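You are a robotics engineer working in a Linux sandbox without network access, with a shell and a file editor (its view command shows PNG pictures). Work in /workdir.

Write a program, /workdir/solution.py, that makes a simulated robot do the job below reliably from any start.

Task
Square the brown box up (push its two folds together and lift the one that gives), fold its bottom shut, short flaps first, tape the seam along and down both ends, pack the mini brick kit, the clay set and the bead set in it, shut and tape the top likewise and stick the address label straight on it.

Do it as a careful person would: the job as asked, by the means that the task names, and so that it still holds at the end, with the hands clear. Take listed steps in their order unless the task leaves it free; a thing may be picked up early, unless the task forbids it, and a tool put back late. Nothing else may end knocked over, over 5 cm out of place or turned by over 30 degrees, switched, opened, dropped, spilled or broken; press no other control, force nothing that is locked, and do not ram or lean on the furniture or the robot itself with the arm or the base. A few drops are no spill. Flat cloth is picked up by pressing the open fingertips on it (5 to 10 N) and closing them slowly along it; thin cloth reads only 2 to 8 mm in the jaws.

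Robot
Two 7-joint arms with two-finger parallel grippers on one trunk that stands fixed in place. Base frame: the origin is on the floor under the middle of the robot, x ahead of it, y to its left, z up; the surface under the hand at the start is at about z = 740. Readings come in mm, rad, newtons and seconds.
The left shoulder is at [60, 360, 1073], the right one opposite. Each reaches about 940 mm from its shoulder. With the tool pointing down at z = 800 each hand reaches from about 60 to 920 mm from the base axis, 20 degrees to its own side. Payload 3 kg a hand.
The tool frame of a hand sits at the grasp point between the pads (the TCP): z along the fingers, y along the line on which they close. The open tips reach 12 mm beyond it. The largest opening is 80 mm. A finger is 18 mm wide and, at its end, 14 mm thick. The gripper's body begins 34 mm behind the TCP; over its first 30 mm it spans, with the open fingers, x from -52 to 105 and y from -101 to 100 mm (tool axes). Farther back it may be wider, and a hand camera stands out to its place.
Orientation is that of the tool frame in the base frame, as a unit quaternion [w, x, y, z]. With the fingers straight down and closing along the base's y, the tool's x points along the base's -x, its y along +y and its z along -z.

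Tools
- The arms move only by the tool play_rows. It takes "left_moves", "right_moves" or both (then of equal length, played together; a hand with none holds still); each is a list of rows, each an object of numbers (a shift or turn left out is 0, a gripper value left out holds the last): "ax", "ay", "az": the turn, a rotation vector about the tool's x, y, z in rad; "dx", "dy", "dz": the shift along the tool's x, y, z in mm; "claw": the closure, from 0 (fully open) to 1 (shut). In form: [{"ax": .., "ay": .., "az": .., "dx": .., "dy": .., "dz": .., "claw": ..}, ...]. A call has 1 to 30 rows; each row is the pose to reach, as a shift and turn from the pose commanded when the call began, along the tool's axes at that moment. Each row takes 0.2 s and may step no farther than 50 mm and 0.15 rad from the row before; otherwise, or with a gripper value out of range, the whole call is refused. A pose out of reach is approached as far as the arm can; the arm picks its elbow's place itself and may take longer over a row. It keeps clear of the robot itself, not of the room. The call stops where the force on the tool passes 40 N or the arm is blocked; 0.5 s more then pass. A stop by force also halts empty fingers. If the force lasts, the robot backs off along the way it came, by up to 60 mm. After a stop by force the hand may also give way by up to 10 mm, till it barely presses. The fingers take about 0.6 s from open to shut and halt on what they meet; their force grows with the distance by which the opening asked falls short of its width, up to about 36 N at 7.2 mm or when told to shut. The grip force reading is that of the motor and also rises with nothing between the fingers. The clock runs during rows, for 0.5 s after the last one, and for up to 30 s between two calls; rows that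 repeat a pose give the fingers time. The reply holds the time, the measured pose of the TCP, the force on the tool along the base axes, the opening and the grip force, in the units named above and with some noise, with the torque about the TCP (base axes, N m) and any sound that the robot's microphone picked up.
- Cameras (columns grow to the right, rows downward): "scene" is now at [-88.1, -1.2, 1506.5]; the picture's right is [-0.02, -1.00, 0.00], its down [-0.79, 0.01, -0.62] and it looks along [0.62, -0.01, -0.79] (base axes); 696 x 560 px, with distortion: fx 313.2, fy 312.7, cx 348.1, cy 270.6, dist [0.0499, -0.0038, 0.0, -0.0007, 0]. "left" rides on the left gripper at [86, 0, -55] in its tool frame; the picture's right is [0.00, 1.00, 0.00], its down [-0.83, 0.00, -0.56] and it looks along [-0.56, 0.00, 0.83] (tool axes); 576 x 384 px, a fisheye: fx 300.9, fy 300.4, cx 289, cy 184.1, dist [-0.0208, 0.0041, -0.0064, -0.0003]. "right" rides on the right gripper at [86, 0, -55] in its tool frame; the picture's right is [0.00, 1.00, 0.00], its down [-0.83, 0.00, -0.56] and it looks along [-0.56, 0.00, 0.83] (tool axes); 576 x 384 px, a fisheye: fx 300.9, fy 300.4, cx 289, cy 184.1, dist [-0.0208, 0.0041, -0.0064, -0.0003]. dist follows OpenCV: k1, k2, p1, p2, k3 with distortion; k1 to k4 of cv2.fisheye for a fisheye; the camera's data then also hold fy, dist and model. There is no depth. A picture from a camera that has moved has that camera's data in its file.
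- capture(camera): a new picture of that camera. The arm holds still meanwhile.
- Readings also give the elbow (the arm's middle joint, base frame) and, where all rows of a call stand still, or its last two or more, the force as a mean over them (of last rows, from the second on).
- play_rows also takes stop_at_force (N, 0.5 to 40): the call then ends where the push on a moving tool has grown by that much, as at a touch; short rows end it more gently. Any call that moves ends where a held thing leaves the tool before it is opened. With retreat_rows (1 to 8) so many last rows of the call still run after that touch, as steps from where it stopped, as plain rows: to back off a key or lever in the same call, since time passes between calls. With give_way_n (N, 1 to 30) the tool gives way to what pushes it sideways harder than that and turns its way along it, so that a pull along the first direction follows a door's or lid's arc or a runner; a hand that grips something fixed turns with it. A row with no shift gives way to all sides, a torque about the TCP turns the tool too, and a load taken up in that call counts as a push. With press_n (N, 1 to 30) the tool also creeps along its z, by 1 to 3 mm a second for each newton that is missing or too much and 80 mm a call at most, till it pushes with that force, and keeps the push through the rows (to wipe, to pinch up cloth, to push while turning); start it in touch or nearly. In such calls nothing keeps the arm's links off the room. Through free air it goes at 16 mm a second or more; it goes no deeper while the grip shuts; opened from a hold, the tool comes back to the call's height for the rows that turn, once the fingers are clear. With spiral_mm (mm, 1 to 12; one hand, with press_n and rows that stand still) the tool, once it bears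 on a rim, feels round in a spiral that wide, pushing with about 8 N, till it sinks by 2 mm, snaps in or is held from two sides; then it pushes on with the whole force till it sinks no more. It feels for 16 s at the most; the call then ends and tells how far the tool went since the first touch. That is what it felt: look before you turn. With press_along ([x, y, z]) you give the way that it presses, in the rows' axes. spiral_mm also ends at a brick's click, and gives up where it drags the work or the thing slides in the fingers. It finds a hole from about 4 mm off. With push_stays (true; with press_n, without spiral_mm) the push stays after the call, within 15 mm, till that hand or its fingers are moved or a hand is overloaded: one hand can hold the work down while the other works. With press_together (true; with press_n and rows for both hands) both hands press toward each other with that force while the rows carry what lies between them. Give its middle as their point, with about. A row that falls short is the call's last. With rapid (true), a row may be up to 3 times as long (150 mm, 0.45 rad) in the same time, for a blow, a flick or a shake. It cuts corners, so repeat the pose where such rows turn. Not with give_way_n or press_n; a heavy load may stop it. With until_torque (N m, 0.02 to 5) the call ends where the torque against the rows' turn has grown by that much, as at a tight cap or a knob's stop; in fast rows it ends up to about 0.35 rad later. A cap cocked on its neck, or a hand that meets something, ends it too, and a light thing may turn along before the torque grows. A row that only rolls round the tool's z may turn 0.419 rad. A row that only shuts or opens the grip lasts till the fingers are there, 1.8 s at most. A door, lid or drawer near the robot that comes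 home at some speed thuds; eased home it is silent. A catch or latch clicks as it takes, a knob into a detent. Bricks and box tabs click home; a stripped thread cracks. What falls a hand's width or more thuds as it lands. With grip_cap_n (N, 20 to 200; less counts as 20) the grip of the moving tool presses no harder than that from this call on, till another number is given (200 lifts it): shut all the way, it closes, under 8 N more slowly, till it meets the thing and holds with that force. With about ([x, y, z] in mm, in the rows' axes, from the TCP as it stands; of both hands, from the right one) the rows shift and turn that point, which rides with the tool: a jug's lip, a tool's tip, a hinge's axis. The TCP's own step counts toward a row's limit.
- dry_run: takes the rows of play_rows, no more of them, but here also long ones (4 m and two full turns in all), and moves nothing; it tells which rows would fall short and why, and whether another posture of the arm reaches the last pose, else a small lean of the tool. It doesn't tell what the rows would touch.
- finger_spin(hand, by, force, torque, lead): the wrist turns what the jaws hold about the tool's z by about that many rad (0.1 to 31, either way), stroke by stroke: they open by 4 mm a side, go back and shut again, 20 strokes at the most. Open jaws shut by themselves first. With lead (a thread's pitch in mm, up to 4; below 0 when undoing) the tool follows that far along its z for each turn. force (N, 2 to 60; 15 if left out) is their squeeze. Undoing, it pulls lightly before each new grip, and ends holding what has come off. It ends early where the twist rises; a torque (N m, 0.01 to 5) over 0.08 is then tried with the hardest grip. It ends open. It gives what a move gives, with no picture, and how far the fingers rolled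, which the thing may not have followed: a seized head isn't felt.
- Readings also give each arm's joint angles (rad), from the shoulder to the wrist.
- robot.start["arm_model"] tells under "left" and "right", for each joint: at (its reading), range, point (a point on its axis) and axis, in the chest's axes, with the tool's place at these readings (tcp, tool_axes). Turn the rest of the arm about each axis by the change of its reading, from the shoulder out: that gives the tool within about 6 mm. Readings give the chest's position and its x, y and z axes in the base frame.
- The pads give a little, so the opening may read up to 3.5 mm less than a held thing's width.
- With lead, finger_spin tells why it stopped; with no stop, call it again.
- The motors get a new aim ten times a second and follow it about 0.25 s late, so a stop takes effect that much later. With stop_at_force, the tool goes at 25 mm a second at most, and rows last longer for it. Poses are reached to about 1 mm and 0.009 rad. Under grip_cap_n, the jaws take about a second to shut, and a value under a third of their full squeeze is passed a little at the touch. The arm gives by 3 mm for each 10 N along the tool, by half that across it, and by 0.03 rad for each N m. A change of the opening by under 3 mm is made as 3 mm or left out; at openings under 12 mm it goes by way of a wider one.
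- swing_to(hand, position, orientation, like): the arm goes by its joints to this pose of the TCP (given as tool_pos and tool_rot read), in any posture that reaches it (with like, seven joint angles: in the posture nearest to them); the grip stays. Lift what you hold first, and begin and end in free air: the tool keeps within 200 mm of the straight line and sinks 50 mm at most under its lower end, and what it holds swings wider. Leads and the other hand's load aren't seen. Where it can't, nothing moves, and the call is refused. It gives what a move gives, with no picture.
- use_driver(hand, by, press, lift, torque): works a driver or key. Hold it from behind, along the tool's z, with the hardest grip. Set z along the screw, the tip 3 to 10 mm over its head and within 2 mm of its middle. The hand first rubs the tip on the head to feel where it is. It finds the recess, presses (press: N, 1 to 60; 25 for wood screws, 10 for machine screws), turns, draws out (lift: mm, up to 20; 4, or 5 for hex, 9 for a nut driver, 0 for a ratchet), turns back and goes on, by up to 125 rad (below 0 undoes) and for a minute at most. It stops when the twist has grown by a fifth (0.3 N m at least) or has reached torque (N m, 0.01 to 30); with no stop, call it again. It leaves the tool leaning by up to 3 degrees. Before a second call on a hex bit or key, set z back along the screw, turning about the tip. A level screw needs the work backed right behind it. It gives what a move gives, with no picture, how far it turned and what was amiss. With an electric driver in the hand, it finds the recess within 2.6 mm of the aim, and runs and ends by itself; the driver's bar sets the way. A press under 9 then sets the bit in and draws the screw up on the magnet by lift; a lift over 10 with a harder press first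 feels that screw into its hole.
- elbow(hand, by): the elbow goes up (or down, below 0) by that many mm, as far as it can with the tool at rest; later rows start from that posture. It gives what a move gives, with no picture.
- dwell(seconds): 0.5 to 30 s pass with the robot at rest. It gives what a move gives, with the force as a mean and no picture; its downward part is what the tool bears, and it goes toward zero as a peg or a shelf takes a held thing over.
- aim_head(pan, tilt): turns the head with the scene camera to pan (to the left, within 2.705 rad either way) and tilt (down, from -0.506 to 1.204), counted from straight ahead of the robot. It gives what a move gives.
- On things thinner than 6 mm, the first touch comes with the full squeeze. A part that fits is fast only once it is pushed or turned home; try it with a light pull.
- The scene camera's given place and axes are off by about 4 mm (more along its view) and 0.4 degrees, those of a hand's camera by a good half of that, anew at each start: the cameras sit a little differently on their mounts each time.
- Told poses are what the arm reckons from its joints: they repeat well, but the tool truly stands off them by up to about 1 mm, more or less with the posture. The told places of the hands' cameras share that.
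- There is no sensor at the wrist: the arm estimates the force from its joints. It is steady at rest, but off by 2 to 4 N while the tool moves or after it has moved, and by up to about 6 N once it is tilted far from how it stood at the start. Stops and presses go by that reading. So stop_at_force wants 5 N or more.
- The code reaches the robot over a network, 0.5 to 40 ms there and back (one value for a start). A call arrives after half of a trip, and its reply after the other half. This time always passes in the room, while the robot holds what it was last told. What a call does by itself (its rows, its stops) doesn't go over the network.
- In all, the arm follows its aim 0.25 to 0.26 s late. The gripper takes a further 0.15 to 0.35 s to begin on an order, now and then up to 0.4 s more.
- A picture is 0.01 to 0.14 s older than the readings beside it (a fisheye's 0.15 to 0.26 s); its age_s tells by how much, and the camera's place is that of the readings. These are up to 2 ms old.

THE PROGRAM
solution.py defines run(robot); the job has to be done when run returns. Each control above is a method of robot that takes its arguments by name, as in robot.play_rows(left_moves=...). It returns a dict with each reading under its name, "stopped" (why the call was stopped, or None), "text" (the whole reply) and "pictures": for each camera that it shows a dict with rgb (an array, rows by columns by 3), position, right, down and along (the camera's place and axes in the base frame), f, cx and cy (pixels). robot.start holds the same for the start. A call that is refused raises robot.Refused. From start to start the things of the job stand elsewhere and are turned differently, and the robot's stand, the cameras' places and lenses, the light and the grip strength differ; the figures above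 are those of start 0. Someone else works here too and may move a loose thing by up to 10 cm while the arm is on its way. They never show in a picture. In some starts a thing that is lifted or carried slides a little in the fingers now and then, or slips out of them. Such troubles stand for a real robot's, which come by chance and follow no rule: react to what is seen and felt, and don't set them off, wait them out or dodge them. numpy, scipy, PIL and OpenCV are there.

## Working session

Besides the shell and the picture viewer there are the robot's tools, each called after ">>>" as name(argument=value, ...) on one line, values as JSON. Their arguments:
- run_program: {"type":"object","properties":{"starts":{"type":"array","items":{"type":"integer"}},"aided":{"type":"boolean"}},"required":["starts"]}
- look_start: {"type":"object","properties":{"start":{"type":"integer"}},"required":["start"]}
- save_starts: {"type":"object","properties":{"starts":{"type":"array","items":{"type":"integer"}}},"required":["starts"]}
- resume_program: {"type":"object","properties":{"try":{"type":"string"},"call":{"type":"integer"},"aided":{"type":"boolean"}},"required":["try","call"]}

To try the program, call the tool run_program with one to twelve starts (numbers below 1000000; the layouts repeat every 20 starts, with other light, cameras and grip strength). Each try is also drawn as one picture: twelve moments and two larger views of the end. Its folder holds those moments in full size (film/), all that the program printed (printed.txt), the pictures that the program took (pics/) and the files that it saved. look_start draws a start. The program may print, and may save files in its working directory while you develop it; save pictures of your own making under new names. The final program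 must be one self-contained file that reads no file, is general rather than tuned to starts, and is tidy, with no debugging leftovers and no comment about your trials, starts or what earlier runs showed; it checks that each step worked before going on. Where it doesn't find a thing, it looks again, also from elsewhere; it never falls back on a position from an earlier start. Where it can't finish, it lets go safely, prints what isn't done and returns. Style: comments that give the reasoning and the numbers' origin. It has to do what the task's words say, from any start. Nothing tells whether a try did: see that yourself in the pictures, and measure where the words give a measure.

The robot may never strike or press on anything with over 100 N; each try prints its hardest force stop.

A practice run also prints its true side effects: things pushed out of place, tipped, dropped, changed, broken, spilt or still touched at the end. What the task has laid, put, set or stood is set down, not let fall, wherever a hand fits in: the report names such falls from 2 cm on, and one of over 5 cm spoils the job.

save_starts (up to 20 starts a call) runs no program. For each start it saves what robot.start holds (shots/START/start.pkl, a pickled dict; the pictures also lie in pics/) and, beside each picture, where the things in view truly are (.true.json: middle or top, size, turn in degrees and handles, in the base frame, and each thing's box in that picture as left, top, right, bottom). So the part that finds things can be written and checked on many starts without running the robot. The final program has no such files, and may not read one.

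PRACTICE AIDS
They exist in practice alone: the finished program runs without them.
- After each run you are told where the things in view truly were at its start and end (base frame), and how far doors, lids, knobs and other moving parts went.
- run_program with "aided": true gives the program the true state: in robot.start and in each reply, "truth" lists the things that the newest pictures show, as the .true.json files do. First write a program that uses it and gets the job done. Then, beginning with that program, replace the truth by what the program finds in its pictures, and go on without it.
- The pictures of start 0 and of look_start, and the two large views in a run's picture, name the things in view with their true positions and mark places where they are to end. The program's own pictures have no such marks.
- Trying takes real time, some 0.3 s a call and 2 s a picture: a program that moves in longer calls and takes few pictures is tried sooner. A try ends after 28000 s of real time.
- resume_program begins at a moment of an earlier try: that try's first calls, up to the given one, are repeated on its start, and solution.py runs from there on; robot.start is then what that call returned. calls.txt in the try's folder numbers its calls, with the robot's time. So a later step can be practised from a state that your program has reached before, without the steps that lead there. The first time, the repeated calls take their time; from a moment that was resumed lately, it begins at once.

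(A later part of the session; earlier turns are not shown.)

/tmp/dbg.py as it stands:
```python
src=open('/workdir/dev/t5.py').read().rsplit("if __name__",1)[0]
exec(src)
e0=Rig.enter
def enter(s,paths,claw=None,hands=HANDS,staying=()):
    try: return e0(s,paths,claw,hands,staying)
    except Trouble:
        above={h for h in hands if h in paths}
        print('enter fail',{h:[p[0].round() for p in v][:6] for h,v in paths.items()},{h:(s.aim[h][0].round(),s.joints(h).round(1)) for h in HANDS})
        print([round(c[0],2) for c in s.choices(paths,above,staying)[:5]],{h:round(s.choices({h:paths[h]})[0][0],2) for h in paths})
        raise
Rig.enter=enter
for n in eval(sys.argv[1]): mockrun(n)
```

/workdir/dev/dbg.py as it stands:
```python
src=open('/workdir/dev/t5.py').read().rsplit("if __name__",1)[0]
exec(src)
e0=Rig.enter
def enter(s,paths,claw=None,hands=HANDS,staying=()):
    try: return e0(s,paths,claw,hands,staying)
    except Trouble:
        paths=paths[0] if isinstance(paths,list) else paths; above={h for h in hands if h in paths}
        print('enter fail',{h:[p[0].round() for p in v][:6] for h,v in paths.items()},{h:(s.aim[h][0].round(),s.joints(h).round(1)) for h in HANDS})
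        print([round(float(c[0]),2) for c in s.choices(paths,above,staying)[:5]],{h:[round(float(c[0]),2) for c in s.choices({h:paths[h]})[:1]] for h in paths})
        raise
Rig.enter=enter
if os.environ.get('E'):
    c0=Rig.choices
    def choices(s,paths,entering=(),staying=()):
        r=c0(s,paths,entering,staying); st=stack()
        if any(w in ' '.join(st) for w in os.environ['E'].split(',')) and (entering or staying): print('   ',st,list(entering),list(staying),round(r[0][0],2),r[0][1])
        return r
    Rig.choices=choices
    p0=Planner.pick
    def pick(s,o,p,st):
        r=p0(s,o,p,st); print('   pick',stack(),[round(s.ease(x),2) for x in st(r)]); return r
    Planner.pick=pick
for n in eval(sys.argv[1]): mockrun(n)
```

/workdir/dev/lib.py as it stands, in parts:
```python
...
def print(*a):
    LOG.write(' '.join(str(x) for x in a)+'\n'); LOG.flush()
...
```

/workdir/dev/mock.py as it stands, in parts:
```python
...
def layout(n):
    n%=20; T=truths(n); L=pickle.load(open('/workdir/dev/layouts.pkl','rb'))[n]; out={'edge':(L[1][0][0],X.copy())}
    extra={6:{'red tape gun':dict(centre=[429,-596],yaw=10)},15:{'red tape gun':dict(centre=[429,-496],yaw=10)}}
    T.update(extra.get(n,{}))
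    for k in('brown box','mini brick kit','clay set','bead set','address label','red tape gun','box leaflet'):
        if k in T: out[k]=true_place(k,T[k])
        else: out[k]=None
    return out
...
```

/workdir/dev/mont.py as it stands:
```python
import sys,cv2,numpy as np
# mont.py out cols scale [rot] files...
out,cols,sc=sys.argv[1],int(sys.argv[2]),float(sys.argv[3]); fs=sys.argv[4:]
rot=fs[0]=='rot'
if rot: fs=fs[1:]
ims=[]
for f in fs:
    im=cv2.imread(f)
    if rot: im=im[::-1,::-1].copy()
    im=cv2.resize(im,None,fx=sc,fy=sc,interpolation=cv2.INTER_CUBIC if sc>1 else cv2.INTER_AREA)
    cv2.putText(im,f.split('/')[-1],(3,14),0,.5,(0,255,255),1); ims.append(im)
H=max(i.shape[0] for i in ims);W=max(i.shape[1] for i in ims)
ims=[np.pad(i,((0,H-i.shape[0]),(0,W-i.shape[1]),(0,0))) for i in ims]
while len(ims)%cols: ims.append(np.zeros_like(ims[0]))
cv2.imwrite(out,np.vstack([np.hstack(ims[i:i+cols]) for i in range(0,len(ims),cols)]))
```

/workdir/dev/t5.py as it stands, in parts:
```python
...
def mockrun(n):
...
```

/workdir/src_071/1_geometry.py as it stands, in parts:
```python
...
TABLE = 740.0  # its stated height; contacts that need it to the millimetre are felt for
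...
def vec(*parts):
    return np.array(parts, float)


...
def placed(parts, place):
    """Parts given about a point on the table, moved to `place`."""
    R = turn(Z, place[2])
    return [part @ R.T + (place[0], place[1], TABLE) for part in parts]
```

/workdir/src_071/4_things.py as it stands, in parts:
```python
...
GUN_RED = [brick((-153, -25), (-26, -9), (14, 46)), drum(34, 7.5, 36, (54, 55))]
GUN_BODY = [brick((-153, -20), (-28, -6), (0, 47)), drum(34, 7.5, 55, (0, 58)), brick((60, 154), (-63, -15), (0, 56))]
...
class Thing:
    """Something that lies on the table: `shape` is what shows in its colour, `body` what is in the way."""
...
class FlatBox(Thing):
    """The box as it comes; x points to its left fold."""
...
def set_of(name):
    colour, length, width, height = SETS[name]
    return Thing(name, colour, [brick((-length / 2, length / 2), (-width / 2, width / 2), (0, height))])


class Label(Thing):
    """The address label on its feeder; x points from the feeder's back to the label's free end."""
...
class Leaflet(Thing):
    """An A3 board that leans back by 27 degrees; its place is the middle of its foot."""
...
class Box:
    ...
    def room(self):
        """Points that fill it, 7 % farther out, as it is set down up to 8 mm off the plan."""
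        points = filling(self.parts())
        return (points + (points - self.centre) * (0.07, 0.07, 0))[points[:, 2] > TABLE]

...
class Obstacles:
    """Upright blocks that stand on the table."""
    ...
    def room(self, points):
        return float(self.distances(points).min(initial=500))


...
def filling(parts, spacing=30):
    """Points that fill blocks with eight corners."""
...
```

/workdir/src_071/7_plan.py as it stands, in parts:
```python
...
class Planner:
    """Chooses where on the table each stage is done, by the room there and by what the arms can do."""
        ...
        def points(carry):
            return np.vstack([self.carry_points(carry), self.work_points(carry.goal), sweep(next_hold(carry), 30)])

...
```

```bash
cd /workdir && sed -n 1,186p src/7_plan.py; sed -n '232,$p' src/7_plan.py
```

```text
# ---------------------------------------------------------------------------------- the plan
def sweep(paths, opening=60):
    """The points that the hands pass through on {hand: [pose, ...]}, as far as they are low enough to meet anything."""
    points = np.vstack([swept(path, hand_points(opening)) for path in paths.values()])
    return points[points[:, 2] < TABLE + 285]


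class Planner:
    """Chooses where on the table each stage is done, by the room there and by what the arms can do."""

    ROOM = 5      # the least distance planned from anything; the cameras err by 2 to 3 mm
    EASY = 0.12   # rad from the joints' limits that is good enough
    GUN_POINTS = (np.vstack(GUN_BODY) - GUN_GRIP) @ GUN_GRASP[1]  # the held gun, in tool axes

    def __init__(self, rig, edge, gun, fixed, loose):
        self.rig, self.edge, self.gun, self.fixed, self.loose = rig, edge, gun, fixed, loose

    def inside(self, points):
        """How far points lie in from the table's near edge."""
        return (points - self.edge[0])[..., :2] @ self.edge[1][:2]

    def ease(self, *stages):
        """The ease of the hardest of these paths; the rest are not played once one is hopeless."""
        worst = 0.5
        for paths in stages:
            worst = min(worst, self.rig.choices(paths)[0][0])
            if worst < 0:
                break
        return worst

    def pick(self, options, points, stages):
        """The first option that has room and is easy, else the easiest.

        Those with sets in the way come 40 ranks later, as a set can be moved.  Where none has room, the roomiest
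        that at worst brushes a thing will do.
        """
        fixed, loose, tight = Obstacles(self.fixed), Obstacles(self.loose), []

        def roomy():
            """The options that have room, in order; the others are noted as tight."""
            later = []
            for rank, option in enumerate(options):
                while later and later[0][0] < rank - 40:
                    yield later.pop(0)[1]
                swept_points = points(option)
                if swept_points[:, 2].min() < TABLE - 3:
                    continue
                spare = fixed.room(swept_points)
                if spare <= self.ROOM:
                    tight.append((-round(spare / 2), option))
                elif loose.room(swept_points) > self.ROOM:
                    yield option
                else:
                    later.append((rank, option))
            yield from (option for _, option in later)

        def easiest(candidates):
            best = (0.0, None)
            for tried, option in enumerate(itertools.islice(candidates, 90)):
                best = max(best, (self.ease(*stages(option)), option), key=lambda pair: pair[0])
                if best[0] >= (self.EASY if tried < 14 else self.EASY / 2):
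                    break
            return best[1]

        best = easiest(roomy())
        if best is None:
            best = easiest(option for lack, option in sorted(tight, key=lambda pair: pair[0]) if lack < 3)
        if best is None:
            raise Trouble("there is no place on the table where the arms can do the next step")
        return best

    @staticmethod
    def slide_points(place, goal):
        return np.vstack([filling(placed([FLAT], place + (goal - place) * share)) for share in (0.3, 0.6, 1)])

    @staticmethod
    def flat_points(place):
        return np.vstack([sweep(squaring(place), 48), filling(placed([FLAT], place)), sweep(first_hold(place), 30)])

    def flat_place(self, place):
        """Where the box can be squared: where it lies, or the shortest slide away that keeps its walls on the table."""
        shifts = sorted(itertools.product(range(-75, 76, 15), range(-90, 91, 15), range(-32, 33, 8)),
                        key=lambda s: math.hypot(s[0], s[1], 3 * s[2]))
        fixed = Obstacles(self.fixed)
        places = (place + shift for shift in shifts if not any(shift)
                  or self.inside(place + shift) > 110 and fixed.room(self.slide_points(place, place + shift)) > 3)
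        return self.pick(places, self.flat_points, lambda place: [squaring(place), first_hold(place)])

    def work_stages(self, box):
        """The hands' paths for shutting and taping a box where it stands."""
        box = box.with_flaps(0, -87 * (box.tilt == 0))
        return [shutting(box, self.gun.place), both(short_flaps(box, SHORT_TRACK))] + [both(splay(box))] * box.splayed

    def work_points(self, box):
        """What the hands, the gun and the box pass through meanwhile.  Splaying bends the long flaps right down."""
        (tape, flaps), *others = self.work_stages(box)
        shapes = [box.with_flaps(0, angle).room() for angle in ((-87, -112, -140) if box.tilt == 0 else (0,))]
        return np.vstack([sweep({"left": tape["left"]}), *map(sweep, [flaps, *others]), *shapes,
                          swept(gun_run(box)[:2], self.GUN_POINTS)])

    @staticmethod
    def carry_points(carry):
        return np.vstack([sweep(carry.whole(), 30), carry.goal.room()])

    def places(self, best, xs, ys, yaws):
        """Places on a grid, the nearest to `best` first; the box's seam has to be well over the table."""
        grid = [vec(*place) for place in itertools.product(xs, ys, yaws) if self.inside(place) > 88]
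        return sorted(grid, key=lambda place: norm((place - best) * (1, 0.5, 4)))

    def work_places(self, box, tilt):
        """The right arm gets its wrist round the gun only near the robot, with the box turned toward it."""
        others = Obstacles([thing for thing in self.fixed if thing is not self.gun])
        for place in self.places((430, -180, 68), range(400, 501, 10), range(-300, -59, 30), (54, 61, 68, 75)):
            shut = box.moved(place, tilt).with_flaps(90, 90)
            fetching = swept(gun_way(shut, self.gun.place), np.vstack([hand_points(64), self.GUN_POINTS]))
            if min(Obstacles([shut.obstacle()]).room(fetching), others.room(fetching),
                   others.room(sweep({"right": gun_run(shut)}))) > self.ROOM:
                yield place

    def to_bottom_work(self, box):
        """The carry that stands the lying box on its top flaps, where its bottom can be shut and taped."""
        def next_hold(carry):
            return both(Carry(carry.goal, carry.goal.moved(carry.goal.place, 90), 65).arrive())

        def points(carry):
            return np.vstack([self.carry_points(carry), self.work_points(carry.goal), sweep(next_hold(carry), 30)])

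        goals = (box.moved(place, 180) for place in self.work_places(box, 180))
        return self.pick((Carry(box, goal, roll) for goal in goals for roll in (-25, -10)), points,
                         lambda carry: [next_hold(carry), carry.whole(), *self.work_stages(carry.goal)])

    def to_side(self, box):
        """The carry that lays it down again, squarely before the robot, where the next grip is easy."""
        def onward(carry):
            return Carry(carry.goal, carry.goal.moved(carry.goal.place, 0), 65)

        places = self.places((490, -170, 90), range(380, 581, 20), range(-320, -59, 20), (80, 90, 100, 110))
        return self.pick((Carry(box, box.moved(place, 90), 65) for place in places if self.inside(place) > 115),
                         lambda carry: np.vstack([self.carry_points(carry), self.carry_points(onward(carry))]),
                         lambda carry: [carry.whole(), onward(carry).whole()])

    def to_upright(self, box):
        """The carry that stands it on its taped bottom, on the spot if there is room."""
        places = [box.place] + self.places(box.place, range(380, 581, 20), range(-320, -59, 20), (80, 90, 100, 110))
        return self.pick((Carry(box, box.moved(place, 0), roll) for place in places for roll in (65, 75)),
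                         self.carry_points, lambda carry: [carry.whole()])

    def top_work(self, box):
        """Where the upright box can be packed, shut and taped."""
        return self.pick((box.moved(place) for place in self.work_places(box, 0)), self.work_points, self.work_stages)

    def can_shut(self, box):
        """Whether the box can be shut and taped where it stands; the arms allow only some 5 degrees either way."""
        return self.ease(self.work_stages(box)[0]) > -0.03 and Obstacles(self.fixed).room(self.work_points(box)) > -12

    def back_to_work(self, box):
        """The carry for a box that has been pushed off its work place."""
        goals = (box.moved(place) for place in self.work_places(box, box.tilt))
        return self.pick((Carry(box, goal, roll) for goal in goals for roll in (0, 20, -20)),
                         lambda carry: np.vstack([self.carry_points(carry), self.work_points(carry.goal)]),
                         lambda carry: [carry.whole(), *self.work_stages(carry.goal)])

    def in_the_way(self, thing, points, boxes):
        """Whether a set lies among the points, or so near to a box that it could not be picked up."""
        near = Obstacles(boxes)
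        return min(Obstacles([thing]).room(points), near.room(filling(placed(thing.shape, thing.place))),
                   max(set_grasp(thing, thing.place, end, near)[1] for end in (1, -1))) < self.ROOM

    def on_table(self, points):
        """The table is known to reach as far to the left as the things on it."""
        leftmost = max(thing.place[1] for thing in self.fixed + self.loose) + 40
        return self.inside(points).min() > 0 and points[:, 1].mean() < leftmost

    def aside(self, thing, points):
        """The nearest place for a set that is clear of the points, and from which it can be picked up again."""
        others, spare = Obstacles(self.fixed), Thing(thing.name, thing.colour, thing.shape)
        steps = range(-240, 241, 20)
        for shift in sorted(itertools.product(steps, steps, (0, -30, 30, -60, 60, 90)), key=norm):
            spare.place = thing.place + shift
            block = filling(placed(thing.shape, spare.place), 15)
            if self.on_table(block) and others.room(block) > 12 and Obstacles([spare]).room(points) > 18 \
                    and all(set_grasp(thing, spare.place, end, others)[1] >= self.ROOM for end in (1, -1)) \
                    and self.grasp(thing, spare.place, lambda grasp: [])[0] > self.EASY:
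                return spare.place
        raise Trouble(f"there is no room to set the {thing.name} aside")

                         lambda option: [self.dragging(thing, goal, *option)])
```

```bash
cd /workdir && cat dev/t5.py; cat > /tmp/l.py <<'E'
exec(open('/workdir/dev/mock.py').read())
for n in range(20):
    L=layout(n); g=lambda k: None if L[k] is None else L[k].round().astype(int).tolist()
    print(n,'edge',round(L['edge'][0][0]) if np.ndim(L['edge'][0]) else L['edge'][0],'box',g('brown box'),'gun',g('red tape gun'),'lab',g('address label'),'leaf',g('box leaflet'),'br',g('mini brick kit'),'cl',g('clay set'),'be',g('bead set'))
E
python /tmp/l.py
```

```text
exec(open('/workdir/dev/t3.py').read().split("if __name__")[0])
import traceback
def mockrun(n):
    L,th=world(n); M=Mock(n); J=Job(M); rig=J.rig
    real={'brown box':L['brown box'],'brick kit':th['mini brick kit'].place,'clay set':th['clay set'].place,'bead set':th['bead set'].place,'tape gun':th['red tape gun'].place,'address label':th['address label'].place,'leaflet':th['box leaflet'].place}
    def find(s,views):
        if s.place is None: s.place=np.array(real[s.name],float)
        return True
    Box.refit=lambda s,*a,**k:(s,1); Thing.find=find; rig.look=lambda *c:[None]*len(c); J.edge=(vec(L['edge'][0],0,TABLE),X); Box.holds=lambda *a:True; Label.find=find; Label.gone=lambda *a:True; J.check_label=lambda:0; J.follow_sets=lambda v:0
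    globals()['table_edge']=lambda v:J.edge
    def feel(poses,push,goal,depths):
        d=depths[len(depths)//3]; rig.go(poses(d)); M.t+=.7*len(depths)//3; return d
    rig.feel=feel; J.hold_down=lambda h,p,f,first=0:rig.go({h:p(0)}) or 0
    def push(f): rig.sounds+='rip snap'; return 7
    J.roller_push=push
    f0=J.fetch_gun
    def fetch_gun():
        nonlocal o
        b=J.box; tube=Thing('b',None,[brick((-HALF_LONG,HALF_LONG),(-HALF_WIDE,HALF_WIDE),(0,b.top[2]-TABLE))]); tube.place=b.place
        gp=(np.vstack([filling([GUN_BODY[0],GUN_BODY[2]],15),GUN_BODY[1]])-GUN_GRASP[0])@GUN_GRASP[1]
        way=gun_way(b,J.gun.place); pts=swept(way,np.vstack([gp,hand_points(64)]))
        L=near_flap(b,90); lh=L[0]+hand_points(80)@L[1].T
        o+=' gun'
        sw=M.swings; f0(); o+='s'*(M.swings-sw)
    J.fetch_gun=fetch_gun
    for nm in ('start_tape','return_gun'):
        def w(f0=getattr(J,nm),nm=nm):
            nonlocal o
            sw=M.swings; f0(); o+=(' '+nm[:3]+'S')*(M.swings-sw)
        w.__name__=nm; setattr(J,nm,w)
    fo=rig.force; rig.force=lambda h: fo(h)+(vec(0,0,8) if sys._getframe(1).f_code.co_name=='fold_short_flaps' and 'pressing' not in sys._getframe(1).f_locals else 0)
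    g0=rig.grip
    def grip(h,c,*a):
        g0(h,c,*a)
        if c==1: f=sys._getframe(1); M.w[h]=f.f_locals.get('width',22); rig.reply=M.reply()
    rig.grip=grip
    o=f'{n:2d}'; t0=time.time(); s0=J.slide; a0=J.take
    def slide(g): nonlocal o; o+=f' slide{(g-J.flat.place).round()}'; s0(g)
    def take(t,w):
        nonlocal o; r=a0(t,w); room=Obstacles([x for x in J.sets+J.fixed if x is not t]).room(swept([grasp_at(t.place,r[1])],hand_points(SETS[t.name][2]+14))); o+=f" {t.name[:2]}{r[0][0].upper()}"+(f'(room {room:.0f})' if room<5 else ''); return r
    d0=J.drag
    def drag(t,g,*a): nonlocal o; o+=f' drag{(g-t.place).round()}'; d0(t,g,*a)
    p0=M.play_rows; wr=[99]
    def play(**k):
        r=p0(**k)
        if J.box and 'carry' not in ' '.join(f.name for f in traceback.extract_stack()):
            B=Obstacles([J.box_thing]); wr[0]=min(wr[0],*[B.room(M.arms[h].balls(M.q[h])[0][0,FOREARM])-63 for h in HANDS])
        return r
    M.play_rows=play
    J.slide=slide; J.take=take; J.drag=drag
    for k,(_,st) in enumerate([(w,st) for w,sts in J.stages() for st in sts]):
        M.gap=999; M.room=9; sw=M.swings; wr[0]=99
        try: st()
        except Trouble as e: o+=f' FAIL {k} {st.__name__}: {e} {[(f.name,f.lineno) for f in traceback.extract_tb(e.__traceback__)][1:]} {M.q}'; break
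        if wr[0]<8: o+=f' WRIST{k}={wr[0]:.0f}'
        if M.gap<30: o+=f' gap{k}={M.gap:.0f}'+(f' {M.where}\n' if os.environ.get('V') else '')
        if M.room<.06: o+=f' lim{k}={M.room:.2f}'+(f' {M.lim}\n' if os.environ.get('V') else '')
        if st.__name__ in('turn_bottom_up','bring_near','lay_down'): o+=f' {J.box.place.astype(int)}'
    print(o,f'| sim {M.t:.0f}s swings {M.swings} cpu {time.time()-t0:.0f}',flush=True)
if __name__=='__main__':
    for n in eval(sys.argv[1]): mockrun(n)
0 edge 266.0 box [470, -240, 90] gun None lab [570, 120, 180] leaf None br [347, 144, 100] cl [611, 2, -175] be [677, -171, 130]
1 edge 274.0 box [470, -190, 90] gun [479, -546, 10] lab [570, 170, 180] leaf None br [340, 155, -90] cl [461, 236, 102] be [687, -248, -170]
2 edge 322.0 box [498, -155, 113] gun [535, -435, 13] lab [573, 281, 177] leaf [815, -141, 12] br [387, 266, -78] cl [476, 159, 91] be [718, -201, 91]
3 edge 286.0 box [486, -142, 92] gun [554, -445, -8] lab [640, 151, 180] leaf None br [353, 167, 92] cl [493, 230, -121] be [692, -80, 34]
4 edge 374.0 box [496, -244, 93] gun [679, -551, 14] lab [647, 69, 194] leaf None br [485, 158, -93] cl [589, 257, 79] be [775, -167, -148]
5 edge 322.0 box [601, -289, 100] gun None lab [601, 133, 166] leaf None br [379, 90, -93] cl [461, 76, 92] be [769, 16, 0]
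6 edge 226.0 box [420, -240, 90] gun [429, -596, 10] lab [520, 120, 180] leaf [727, -260, 0] br [335, 29, -177] cl [396, 188, 70] be [653, -159, -51]
7 edge 270.0 box [470, -240, 90] gun None lab [570, 120, 180] leaf [777, -260, 0] br [314, 197, 87] cl [426, 196, -67] be [692, -53, 8]
8 edge 318.0 box [500, -211, 110] gun [634, -491, 34] lab [634, 149, 183] leaf None br [467, 75, -12] cl [505, 243, -63] be [757, -34, -101]
9 edge 274.0 box [455, -152, 68] gun None lab [609, 186, 184] leaf [789, -129, -6] br [357, 214, -91] cl [486, 190, -88] be [703, -89, 91]
10 edge 310.0 box [521, -221, 104] gun None lab [628, 214, 167] leaf [812, -146, 2] br [385, 194, -88] cl [489, 157, -70] be [743, 2, -94]
11 edge 266.0 box [407, -138, 97] gun None lab [659, 142, 167] leaf [803, -256, -1] br [450, 203, -158] cl [685, -33, -91] be [675, -275, -97]
12 edge 266.0 box [440, -283, 80] gun [503, -622, 32] lab [640, 80, 204] leaf [789, -327, 2] br [350, 79, 106] cl [458, 157, 82] be [663, -345, 149]
13 edge 270.0 box [470, -140, 90] gun None lab [570, 220, 180] leaf [777, -160, 0] br [432, 252, 28] cl [683, -29, 62] be [690, -221, 65]
14 edge 322.0 box [586, -91, 116] gun [594, -440, 19] lab [692, 251, 183] leaf None br [418, 356, -161] cl [454, 195, -158] be [729, 137, -4]
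15 edge 218.0 box [420, -140, 90] gun [429, -496, 10] lab [520, 220, 180] leaf [727, -160, 0] br [308, 217, 74] cl [408, 239, 96] be [647, -61, 80]
16 edge 266.0 box [443, -128, 84] gun None lab [670, 152, 200] leaf [809, -109, -4] br [445, 237, 88] cl [548, 193, 78] be [655, -250, 125]
17 edge 318.0 box [492, -171, 76] gun [605, -533, 6] lab [639, 183, 153] leaf None br [374, 169, -88] cl [485, 138, 101] be [701, -311, -66]
18 edge 214.0 box [400, -316, 94] gun None lab [437, 11, 166] leaf [750, -145, -6] br [315, 156, -86] cl [414, 227, 109] be [642, -91, 178]
19 edge 322.0 box [500, -204, 70] gun [582, -545, 13] lab [702, 155, 179] leaf None br [379, 134, -94] cl [510, 141, -116] be [772, -132, 101]
```

```bash
cd /workdir && sed -n '1,/__name__/p' dev/t3.py | cut -c1-260; sed -n '/^class Obstacles/,$p' src/4_things.py; sed -n '/^class Thing/,/^class Box/p' src/4_things.py
```

```text
exec(open('/workdir/dev/mock.py').read())
LL=pickle.load(open('/workdir/dev/layouts.pkl','rb'))
def world(n):
    L=layout(n); th={'mini brick kit':set_of('brick kit'),'clay set':set_of('clay set'),'bead set':set_of('bead set'),'address label':Label(),'red tape gun':Thing('gun','red',GUN_RED,GUN_BODY),'box leaflet':Leaflet()}
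    for k,t in th.items(): t.place=L[k]
    if th['red tape gun'].place is None: th['red tape gun'].place=LL[n][0]['gun']
    if th['box leaflet'].place is None: th['box leaflet'].place=vec(L['edge'][0]+510,L['brown box'][1],0)
    return L,th
if __name__=='__main__':
class Obstacles:
    """Upright blocks that stand on the table."""

    def __init__(self, things):
        rows = [(*thing.place, *part.min(0), *part.max(0), len(part) > 8) for thing in things for part in thing.body]
        rows = np.array(rows, float).reshape(-1, 10)
        self.origin, self.cos, self.sin = rows[:, :2], np.cos(np.radians(rows[:, 2])), np.sin(np.radians(rows[:, 2]))
        self.middle, self.half = (rows[:, 3:6] + rows[:, 6:9]) / 2, (rows[:, 6:9] - rows[:, 3:6]) / 2
        self.rounding = rows[:, 9] * self.half[:, 0]  # a drum is a block rounded by its radius

    def distances(self, points):
        """How far each point is from the nearest block; below 0 inside one."""
        dx, dy = (points[:, None, k] - self.origin[:, k] for k in (0, 1))
        x = np.abs(dx * self.cos + dy * self.sin - self.middle[:, 0]) - self.half[:, 0] + self.rounding
        y = np.abs(dy * self.cos - dx * self.sin - self.middle[:, 1]) - self.half[:, 1] + self.rounding
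        side = np.hypot(np.maximum(x, 0), np.maximum(y, 0)) + np.minimum(np.maximum(x, y), 0) - self.rounding
        over = points[:, None, 2] - TABLE - self.middle[:, 2] - self.half[:, 2]
        outside, inside = np.hypot(np.maximum(side, 0), np.maximum(over, 0)), np.minimum(np.maximum(side, over), 0)
        return (outside + inside).min(1, initial=500)

    def room(self, points):
        return float(self.distances(points).min(initial=500))


def swept(poses, points):
    """Where the points of a hand come along a path."""
    return np.vstack([p + points @ R.T for p, R in subdivide({"hand": poses}, 25, 0.2)["hand"]])


def filling(parts, spacing=30):
    """Points that fill blocks with eight corners."""
    points = []
    for part in parts:
        edges = part[[4, 2, 1]] - part[0]
        shares = np.meshgrid(*(np.linspace(0, 1, 2 + int(norm(edge) / spacing)) for edge in edges))
        points.append(part[0] + np.reshape(shares, (3, -1)).T @ edges)
    return np.vstack(points)
class Thing:
    """Something that lies on the table: `shape` is what shows in its colour, `body` what is in the way."""

    def __init__(self, name, colour, shape, body=None, place=None):
        self.name, self.colour, self.shape, self.body, self.place = name, colour, shape, body or shape, place

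    def mask(self, view):
        return view.mask(self.colour)

    def masks(self, views, place):
        """Its colour in each view.  Print leaves holes in that, so a one-piece thing's patch is filled out."""
        masks = []
        for view in views:
            mask = self.mask(view)
            if len(self.shape) == 1:
                expected = view.silhouette(placed(self.shape, place))
                size = 2 * round(math.sqrt(expected.sum()) / 8) + 3
                count, patches = cv2.connectedComponents(mask * cv2.dilate(expected, np.ones((size, size))))
                inside = np.bincount(patches[expected > 0], minlength=count)
                whole = np.bincount(patches.ravel(), minlength=count)
                own = ((inside > 0.4 * whole) & (whole > 0.01 * expected.sum()) & (np.arange(count) > 0))[patches]
                mask = np.zeros_like(mask)
                if own.any():
                    cv2.fillConvexPoly(mask, cv2.convexHull(cv2.findNonZero(own.astype(np.uint8))), 1)
            masks.append(mask)
        return masks

    def guesses(self, views):
        """Places where a patch of its colour has about its size.  Seen aslant, its height adds to that."""
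        part = self.shape[0]
        size, middle = np.ptp(part, axis=0), part.mean(0)
        for view in views:
            for blob in view.blobs(self.mask(view), 5)[:5]:
                ground = view.at_height(blob[:, 0].astype(float), TABLE + middle[2])
                centre, sides, angle = cv2.minAreaRect(ground[:, :2].astype(np.float32))
                along = angle + 90 * (sides[1] > sides[0])
                if 0.55 * size[0] < max(sides) < size[0] + size[2] + 45 and min(sides) < size[1] + size[2] + 45:
                    for yaw in (along, along + 180)[:len(self.shape)]:
                        yield (*(centre - (turn(Z, yaw) @ middle)[:2]), yaw)

    def find(self, views):
        """Looks where it was last seen, and else everywhere.  Tells whether it was found.

        It counts as found where about half its outline lies on edges and half of each part on its colour.
        """
        best, tried = (0.45, None), []
        for guess in itertools.chain([] if self.place is None else [self.place], self.guesses(views)):
            if any(norm(np.subtract(guess, other)) < 12 for other in tried):
                continue
            tried.append(guess)
            place = guess
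            for reaches in ((24, 14, 10, 6), (6, 4, 4)):
                masks = self.masks(views, place)
                place, match, doubt = fit(views, masks, lambda x: placed(self.shape, x), place, (25, 25, 20), reaches)
            if match > best[0] and doubt.max() < 9 and all(cover(views, masks, [part]) > 0.5
                                                           for part in placed(self.shape, place)):
                best = (match, place)
            if best[0] > 0.8:
                break
        if best[1] is not None:
            self.place = best[1]
        return best[1] is not None


class FlatBox(Thing):
    """The box as it comes; x points to its left fold."""

    def __init__(self):
        super().__init__("brown box", "brown", [FLAT])

    def mask(self, view):
        """Without the slits between its flaps, and without the tape roll, which is nearly as brown but narrow."""
        mask = cv2.morphologyEx(view.mask("brown"), cv2.MORPH_CLOSE, np.ones((5, 5), np.uint8))
        return cv2.morphologyEx(mask, cv2.MORPH_OPEN, cv2.getStructuringElement(cv2.MORPH_ELLIPSE, (13, 13)))


def set_of(name):
    colour, length, width, height = SETS[name]
    return Thing(name, colour, [brick((-length / 2, length / 2), (-width / 2, width / 2), (0, height))])


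class Label(Thing):
    """The address label on its feeder; x points from the feeder's back to the label's free end."""

    def __init__(self):
        sheet = brick((-LABEL_LENGTH / 2, LABEL_LENGTH / 2), (-LABEL_WIDTH / 2, LABEL_WIDTH / 2),
                      (FEEDER_HEIGHT - 0.2, FEEDER_HEIGHT))
        feeder = brick((-86, 34), (-60, 60), (0, FEEDER_HEIGHT))
        overhang = brick((34, LABEL_LENGTH / 2), (-LABEL_WIDTH / 2, LABEL_WIDTH / 2), (0, FEEDER_HEIGHT))
        super().__init__("address label", "white", [sheet], [feeder, overhang])

    def mask(self, view):
        """Close by, lit table and thin glints pass for white too, but have at most 4/5 of the label's brightness."""
        white, brightness = view.mask("white"), view.hsv[..., 2]
        own = [] if self.place is None else brightness[white * view.silhouette(placed(self.shape, self.place)) > 0]
        if len(own) < 2000:  # pixels; from the travelling height it has about 1000
            return white
        white *= brightness > 0.82 * np.median(own)
        return cv2.morphologyEx(white, cv2.MORPH_OPEN, np.ones((3, 3), np.uint8))

    def guesses(self, views):
        """Only white that lies on black is the label; its free end faces the robot."""
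        for x, y, yaw in super().guesses(views):
            place = (x, y, 180 + wrap(yaw, 180))
            top = placed([brick((-80, 25), (-55, 55), (FEEDER_HEIGHT,))], place)
            for view in views:
                rim = view.silhouette(top) * view.valid * (1 - view.silhouette(placed(self.shape, place)))
                if (rim * view.mask("black")).sum() > 0.45 * rim.sum() > 0:
                    yield place
                    break

    def gone(self, views):
        """Whether the feeder is bare."""
        return cover(views, [self.mask(view) for view in views], placed(self.shape, self.place)) < 0.4


class Leaflet(Thing):
    """An A3 board that leans back by 27 degrees; its place is the middle of its foot."""

    def __init__(self):
        board = brick((0, 2), (-210, 210), (0, 297)) @ np.array([X, Y, X * sind(27) + Z * cosd(27)])
        steps = [brick((z * math.tan(math.radians(27)), 195), (-210, 210), (0, z + 15)) for z in range(0, 260, 15)]
        super().__init__("leaflet", "white", [board], steps)

    def guesses(self, views):
        """A white patch behind the work whose foot is about as wide as the board."""
        for view in views:
            for blob in view.blobs(view.mask("white"), 7)[:4]:
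                ground = view.at_height(blob[:, 0].astype(float), TABLE)
                foot = ground[ground[:, 0] < ground[:, 0].min() + 110]
                if 620 < foot[:, 0].min() and 250 < np.ptp(foot[:, 1]) < 520:
                    yield foot[:, 0].min() + 20, (foot[:, 1].min() + foot[:, 1].max()) / 2, 0.0


def table_edge(view):
    """The table's near edge, where the picture turns from dark to light: a point on it and its inward normal."""
    light = (view.hsv[..., 2] > 0.68) * 2.0 - 1
    along = np.arange(-450, 451, 10.0)[:, None]
    best = (-np.inf, None, None)
    for yaw, x in itertools.product(range(-25, 26), range(150, 450, 4)):
        inward, point = heading(yaw), vec(x, -150, TABLE)
        line = point + along * np.cross(Z, inward)
        sides = view.pixels(np.stack([line + inward * d for d in (5, 20, 45, -5, -12, -20)])).astype(int)
        rows, columns = sides[..., 1].clip(0, view.HEIGHT - 1), sides[..., 0].clip(0, view.WIDTH - 1)
        level = light[rows, columns] * view.valid[rows, columns].all(0)
        contrast = level[:3].sum() - level[3:].sum()
        if contrast > best[0]:
            best = (contrast, point, inward)
    return best[1:]


class Box:
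```

```bash
cd /workdir && cat > dev/synth.py <<'E'
src=open('/workdir/dev/dbg.py').read().rsplit("for n in eval",1)[0]
exec(src)
world0=world
KEYS=['brown box','red tape gun','address label','box leaflet','mini brick kit','clay set','bead set']
def allplaces(n):
    L,th=world0(n); P={k:np.array(t.place,float) for k,t in th.items()}; P['brown box']=np.array(L['brown box'],float); return L['edge'][0],P
REAL=[allplaces(n) for n in range(20)]
def stand(n):
    e,P=REAL[n]; sy=np.mean([P['brown box'][1]+240,P['red tape gun'][1]+596,P['address label'][1]-120])
    return vec(e-270,np.clip(round(sy/50)*50,-50,100),0)
def make(P):
    th={'mini brick kit':set_of('brick kit'),'clay set':set_of('clay set'),'bead set':set_of('bead set'),'address label':Label(),'red tape gun':Thing('gun','red',GUN_RED,GUN_BODY),'box leaflet':Leaflet(),'brown box':FlatBox()}
    for k,t in th.items(): t.place=P[k]
    return th
def clear(P):
    th=make(P); pts={k:np.vstack([filling([p],12) if len(p)==8 else p for p in placed(t.body,t.place)]) for k,t in th.items()}
    for p in pts.values(): p[:,2]=np.where(p[:,2]<TABLE+60,TABLE+1,p[:,2])
    return {(a,b):min(Obstacles([th[a]]).room(pts[b]),Obstacles([th[b]]).room(pts[a])) for a,b in itertools.combinations(KEYS,2)},pts
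C=[clear(P) for e,P in REAL]; LEAST={k:min(c[0][k] for c in C) for k in C[0][0]}
INS={k:min(c[1][k][:,0].min()-e for c,(e,P) in zip(C,REAL)) for k in KEYS}
def world(n):
    if n<20: return world0(n)
    rng=np.random.default_rng(n); s=stand(n%20); e=REAL[n%20][0]; jit=[2,3,4,5,8,9,10,11,12,14,16,17,18,19]
    for _ in range(3000):
        P={}
        for k in KEYS:
            m=rng.choice(jit) if k in KEYS[:4] else rng.integers(20)
            P[k]=REAL[m][1][k]-stand(m)+s+rng.uniform(-1,1,3)*((15,15,4) if k in KEYS[:4] else (25,25,25))
        c,pts=clear(P)
        if all(c[k]>=min(LEAST[k],25) for k in c) and all(pts[k][:,0].min()-e>=INS[k]-5 for k in KEYS): break
    else: print('none',n)
    th=make(P); del th['brown box']
    if os.environ.get('P'): print(n,'edge',e,{k[:7]:v.round().astype(int).tolist() for k,v in P.items()})
    return {'edge':(e,X),'brown box':P['brown box']},th
if sys.argv[1]=='least': print({k:round(v) for k,v in LEAST.items()},{k:round(v) for k,v in INS.items()},[stand(n)[:2].tolist() for n in range(20)])
else:
    for n in eval(sys.argv[1]): mockrun(n)
E
cd dev; python synth.py least; (OMP_NUM_THREADS=1 timeout 540 python synth.py "range(100,140,2)" > /tmp/a.txt 2>&1 &  OMP_NUM_THREADS=1 timeout 540 python synth.py "range(101,140,2)" > /tmp/b.txt 2>&1; wait); cat /tmp/a.txt /tmp/b.txt | sed 's/  */ /g; s/\[ /[/g' | cut -c1-330
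```

```text
{('brown box', 'red tape gun'): 10, ('brown box', 'address label'): 23, ('brown box', 'box leaflet'): 33, ('brown box', 'mini brick kit'): 6, ('brown box', 'clay set'): 5, ('brown box', 'bead set'): 5, ('red tape gun', 'address label'): 462, ('red tape gun', 'box leaflet'): 46, ('red tape gun', 'mini brick kit'): 454, ('red tape gun', 'clay set'): 349, ('red tape gun', 'bead set'): 105, ('address label', 'box leaflet'): 58, ('address label', 'mini brick kit'): 5, ('address label', 'clay set'): 11, ('address label', 'bead set'): 28, ('box leaflet', 'mini brick kit'): 284, ('box leaflet', 'clay set'): 36, ('box leaflet', 'bead set'): 18, ('mini brick kit', 'clay set'): 17, ('mini brick kit', 'bead set'): 200, ('clay set', 'bead set'): 54} {'brown box': -30, 'red tape gun': 53, 'address label': 159, 'box leaflet': 449, 'mini brick kit': 7, 'clay set': 53, 'bead set': 331} [[-4.0, 0.0], [4.0, 50.0], [52.0, 100.0], [16.0, 100.0], [104.0, 0.0], [52.0, 0.0], [-44.0, 0.0], [0.0, 0.0], [48.0, 50.0], [4.0, 100.0], [40.0, 50.0], [-4.0, 50.0], [-4.0, -50.0], [0.0, 100.0], [52.0, 100.0], [-52.0, 100.0], [-4.0, 100.0], [48.0, 50.0], [-56.0, -50.0], [52.0, 50.0]]
100 slide[-15. 0. 8.] [440 -180 68] guns [480 -160 90] [430 -210 61] brL beR brL clL beR guns | sim 665s swings 25 cpu 21
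102 slide[0. 15. 0.] [440 -180 68] guns [480 -180 90] [430 -150 68] brL clL beR guns | sim 629s swings 23 cpu 14
104 slide[-30. 15. 0.] [470 -180 68] gun [500 -180 100] [470 -180 61] brL clR beR gun | sim 611s swings 16 cpu 18
106 slide[-15. 0. 0.] [440 -180 68] guns beR [480 -220 90] [430 -150 68] brR clR beR guns | sim 637s swings 23 cpu 15
108 drag[-20. -20. 0.] beR slide[30. -30. -8.] slide[0. -30. 0.] slide[-30. -15. 8.] [440 -180 68] guns [480 -200 90] [430 -150 68] brL clR beR guns | sim 687s swings 25 cpu 25
110 slide[0. -15. 8.] [440 -180 68] guns [500 -180 90] [430 -150 68] brL clR beR guns | sim 616s swings 17 cpu 13
112 slide[0. 30. 0.] [440 -180 68] guns [480 -240 90] [430 -210 61] brL clR beL lim20=0.06 guns | sim 614s swings 19 cpu 21
114 clL slide[0. 15. 0.] [440 -180 68] guns [480 -160 90] [430 -150 68] brR clR beR guns | sim 640s swings 25 cpu 15
116 [430 -180 68] gap6=30 guns [480 -180 90] lim14=0.05 [410 -150 68] brR clL beR lim20=0.05 guns | sim 614s swings 27 cpu 24
118 clL(room 5) slide[0. 0. 8.] [440 -180 68] gun [480 -200 90] [430 -210 61] brR clR beL lim20=0.06 guns | sim 641s swings 26 cpu 24
120 [440 -180 68] guns [480 -180 90] [430 -150 68] brL clL beR guns gap29=27 | sim 618s swings 26 cpu 16
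122 [440 -180 68] guns [480 -180 90] [430 -150 68] brR clR beR guns | sim 620s swings 25 cpu 15
124 slide[0. -15. 0.] [470 -180 68] gun [520 -160 90] [470 -150 61] brL clR drag[-20. -20. 0.] beR gun | sim 633s swings 18 cpu 18
126 brL [440 -180 68] guns [480 -220 90] [430 -150 68] brR brR clR beL guns | sim 657s swings 29 cpu 18
128 brL [440 -180 68] guns [480 -180 90] [430 -150 68] brL clR beR guns | sim 627s swings 23 cpu 16
130 [440 -180 68] guns [480 -180 90] [430 -150 68] brL clR beL guns | sim 618s swings 26 cpu 15
132 [440 -180 68] gun [500 -220 90] clL [440 -210 61] clL beR(room 1) brR clR beR guns | sim 666s swings 25 cpu 26
134 slide[0. 15. 8.] [440 -180 68] guns [480 -140 90] [430 -150 68] brL clR beR guns | sim 635s swings 29 cpu 16
136 slide[15. -15. 8.] slide[15. 0. 0.] [440 -180 68] guns [480 -180 90] [430 -150 68] brL clR beL guns | sim 633s swings 22 cpu 18
138 slide[0. -15. 0.] gap4=22 [440 -180 61] guns beR [460 -240 90] clL [430 -180 61] FAIL 16 splay: there is no room to set the brick kit aside [('splay', 228), ('make_room', 220), ('aside', 185)] {'left': array([[-0.4, 0.1, 1. , 1.8, 0.1, 1.6, 0.6]]), 'right': array([[-0.1, -0.2, -0. , 2.1, -0. , 1.6, -0.1]])} | sim 345s swings
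101 slide[0. 0. 8.] [430 -180 68] gap6=30 guns [460 -180 90] [420 -120 68] beR brR clR beL guns | sim 653s swings 26 cpu 24
103 slide[0. -15. 0.] [440 -180 68] guns [460 -180 90] [430 -150 68] beR brR clL beR guns | sim 640s swings 23 cpu 16
105 [440 -180 68] guns [480 -200 90] [430 -150 68] brL clR beR guns | sim 616s swings 24 cpu 14
107 slide[-30. -30. 8.] [440 -180 68] guns [460 -260 90] [440 -210 61] brL clR beL guns | sim 631s swings 25 cpu 20
109 [430 -150 68] guns [480 -180 90] [430 -150 68] beR brR clL(room 0) beR guns | sim 635s swings 24 cpu 16
111 slide[-15. 0. 0.] [440 -180 68] guns [460 -180 90] [430 -150 68] brR clL beR guns | sim 622s swings 20 cpu 14
113 [430 -180 68] gap6=30 guns [480 -180 90] lim14=0.05 [420 -150 68] beL brR clR beL lim20=0.05 guns | sim 628s swings 25 cpu 21
115 brR slide[0. 30. 0.] [410 -150 68] guns [460 -160 90] [420 -150 68] beR brR drag[0. -40. 0.] clL beR guns | sim 674s swings 25 cpu 26
117 clL [440 -180 68] guns [480 -180 90] [430 -150 68] brL clR beR guns | sim 634s swings 25 cpu 17
119 [440 -180 68] guns [480 -180 90] [430 -150 68] brL clR beR guns | sim 604s swings 23 cpu 15
121 [440 -180 68] guns [480 -180 90] [430 -150 68] beR brR clL beR guns | sim 628s swings 23 cpu 16
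123 slide[0. 15. 8.] [440 -180 68] guns [480 -140 90] [430 -150 68] brR clR drag[-20. -20. 0.] beR guns | sim 639s swings 23 cpu 16
125 [440 -180 68] guns [480 -180 90] [430 -150 68] brL clR beR guns | sim 609s swings 22 cpu 15
127 slide[0. -15. 0.] [440 -180 68] guns [500 -180 80] brL [410 -150 68] brL brL clR beR guns | sim 663s swings 27 cpu 22
129 [440 -180 68] guns [480 -180 90] [430 -150 68] brR clR(room 5) beL guns | sim 615s swings 24 cpu 14
131 slide[-15. 15. 0.] [440 -180 68] guns [480 -180 90] [430 -150 68] brL clR beL guns | sim 626s swings 25 cpu 14
133 [440 -180 68] guns [460 -180 90] [430 -150 68] brR clR beR guns | sim 619s swings 25 cpu 15
135 slide[0. 0. 8.] [420 -150 68] guns [460 -160 90] drag[0. 100. 0.] beL [430 -150 68] beL brR clR beL guns | sim 682s swings 27 cpu 25
137 slide[0. -30. 8.] [440 -180 68] guns [500 -160 90] brL [430 -150 68] brL clR beR guns | sim 635s swings 21 cpu 17
139 [440 -180 68] guns [480 -180 90] [430 -150 68] brL clR beR guns | sim 619s swings 26 cpu 15
```

```bash
cd /workdir/dev; (OMP_NUM_THREADS=1 nohup python synth.py "range(140,200)" > /tmp/c.txt 2>&1 &) ; cat > draw.py <<'E'
import sys
args=sys.argv[1:]; sys.argv=['x','[]']
exec(open('/workdir/dev/synth.py').read())
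a0=Planner.aside; cnt=[0]
def draw(s,thing,points,res):
    im=np.full((900,1300,3),255,np.uint8); px=lambda p:np.c_[650-p[:,1],1100-p[:,0]].astype(np.int32)
    for p in px(points[points[:,2]<TABLE+60]): cv2.circle(im,tuple(map(int,p)),1,(0,0,255),-1)
    for t in s.fixed+s.loose:
        for part in placed(t.body,t.place): cv2.polylines(im,[cv2.convexHull(px(part))],True,(0,160,0) if t is thing else (0,0,0),1)
    if res is not None:
        for part in placed(thing.body,res): cv2.polylines(im,[cv2.convexHull(px(part))],True,(255,0,0),2)
    cv2.line(im,(0,int(1100-s.edge[0][0])),(1300,int(1100-s.edge[0][0])),(128,128,128))
    cv2.imwrite(f'/tmp/aside{cnt[0]}.png',im); cnt[0]+=1
def aside(s,thing,points):
    try: r=a0(s,thing,points)
    except Trouble: draw(s,thing,points,None); raise
    draw(s,thing,points,r); return r
Planner.aside=aside
mockrun(int(args[0])); print(cnt)
E
P=1 OMP_NUM_THREADS=1 python draw.py 138 | cut -c1-400; python mont.py /tmp/m.png 2 0.7 /tmp/aside[0-2].png
```

```text
138 edge 214.0 {'brown b': [405, -292, 74], 'red tap': [509, -607, 12], 'address': [494, 94, 164], 'box lea': [725, -278, -4], 'mini br': [267, 34, -78], 'clay se': [373, 32, 99], 'bead se': [606, -418, 142]}
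138 slide[  0. -15.   0.] gap4=22 [ 440 -180   61] guns beR [ 460 -240   90] clL [ 430 -180   61] FAIL 16 splay: there is no room to set the brick kit aside [('splay', 228), ('make_room', 220), ('aside', 15), ('aside', 185)] {'left': array([[-0.4,  0.1,  1. ,  1.8,  0.1,  1.6,  0.6]]), 'right': array([[-0.1, -0.2, -0. ,  2.1, -0. ,  1.6, -0.1]])} | sim 345s swings 12 cpu 28
[3]
```

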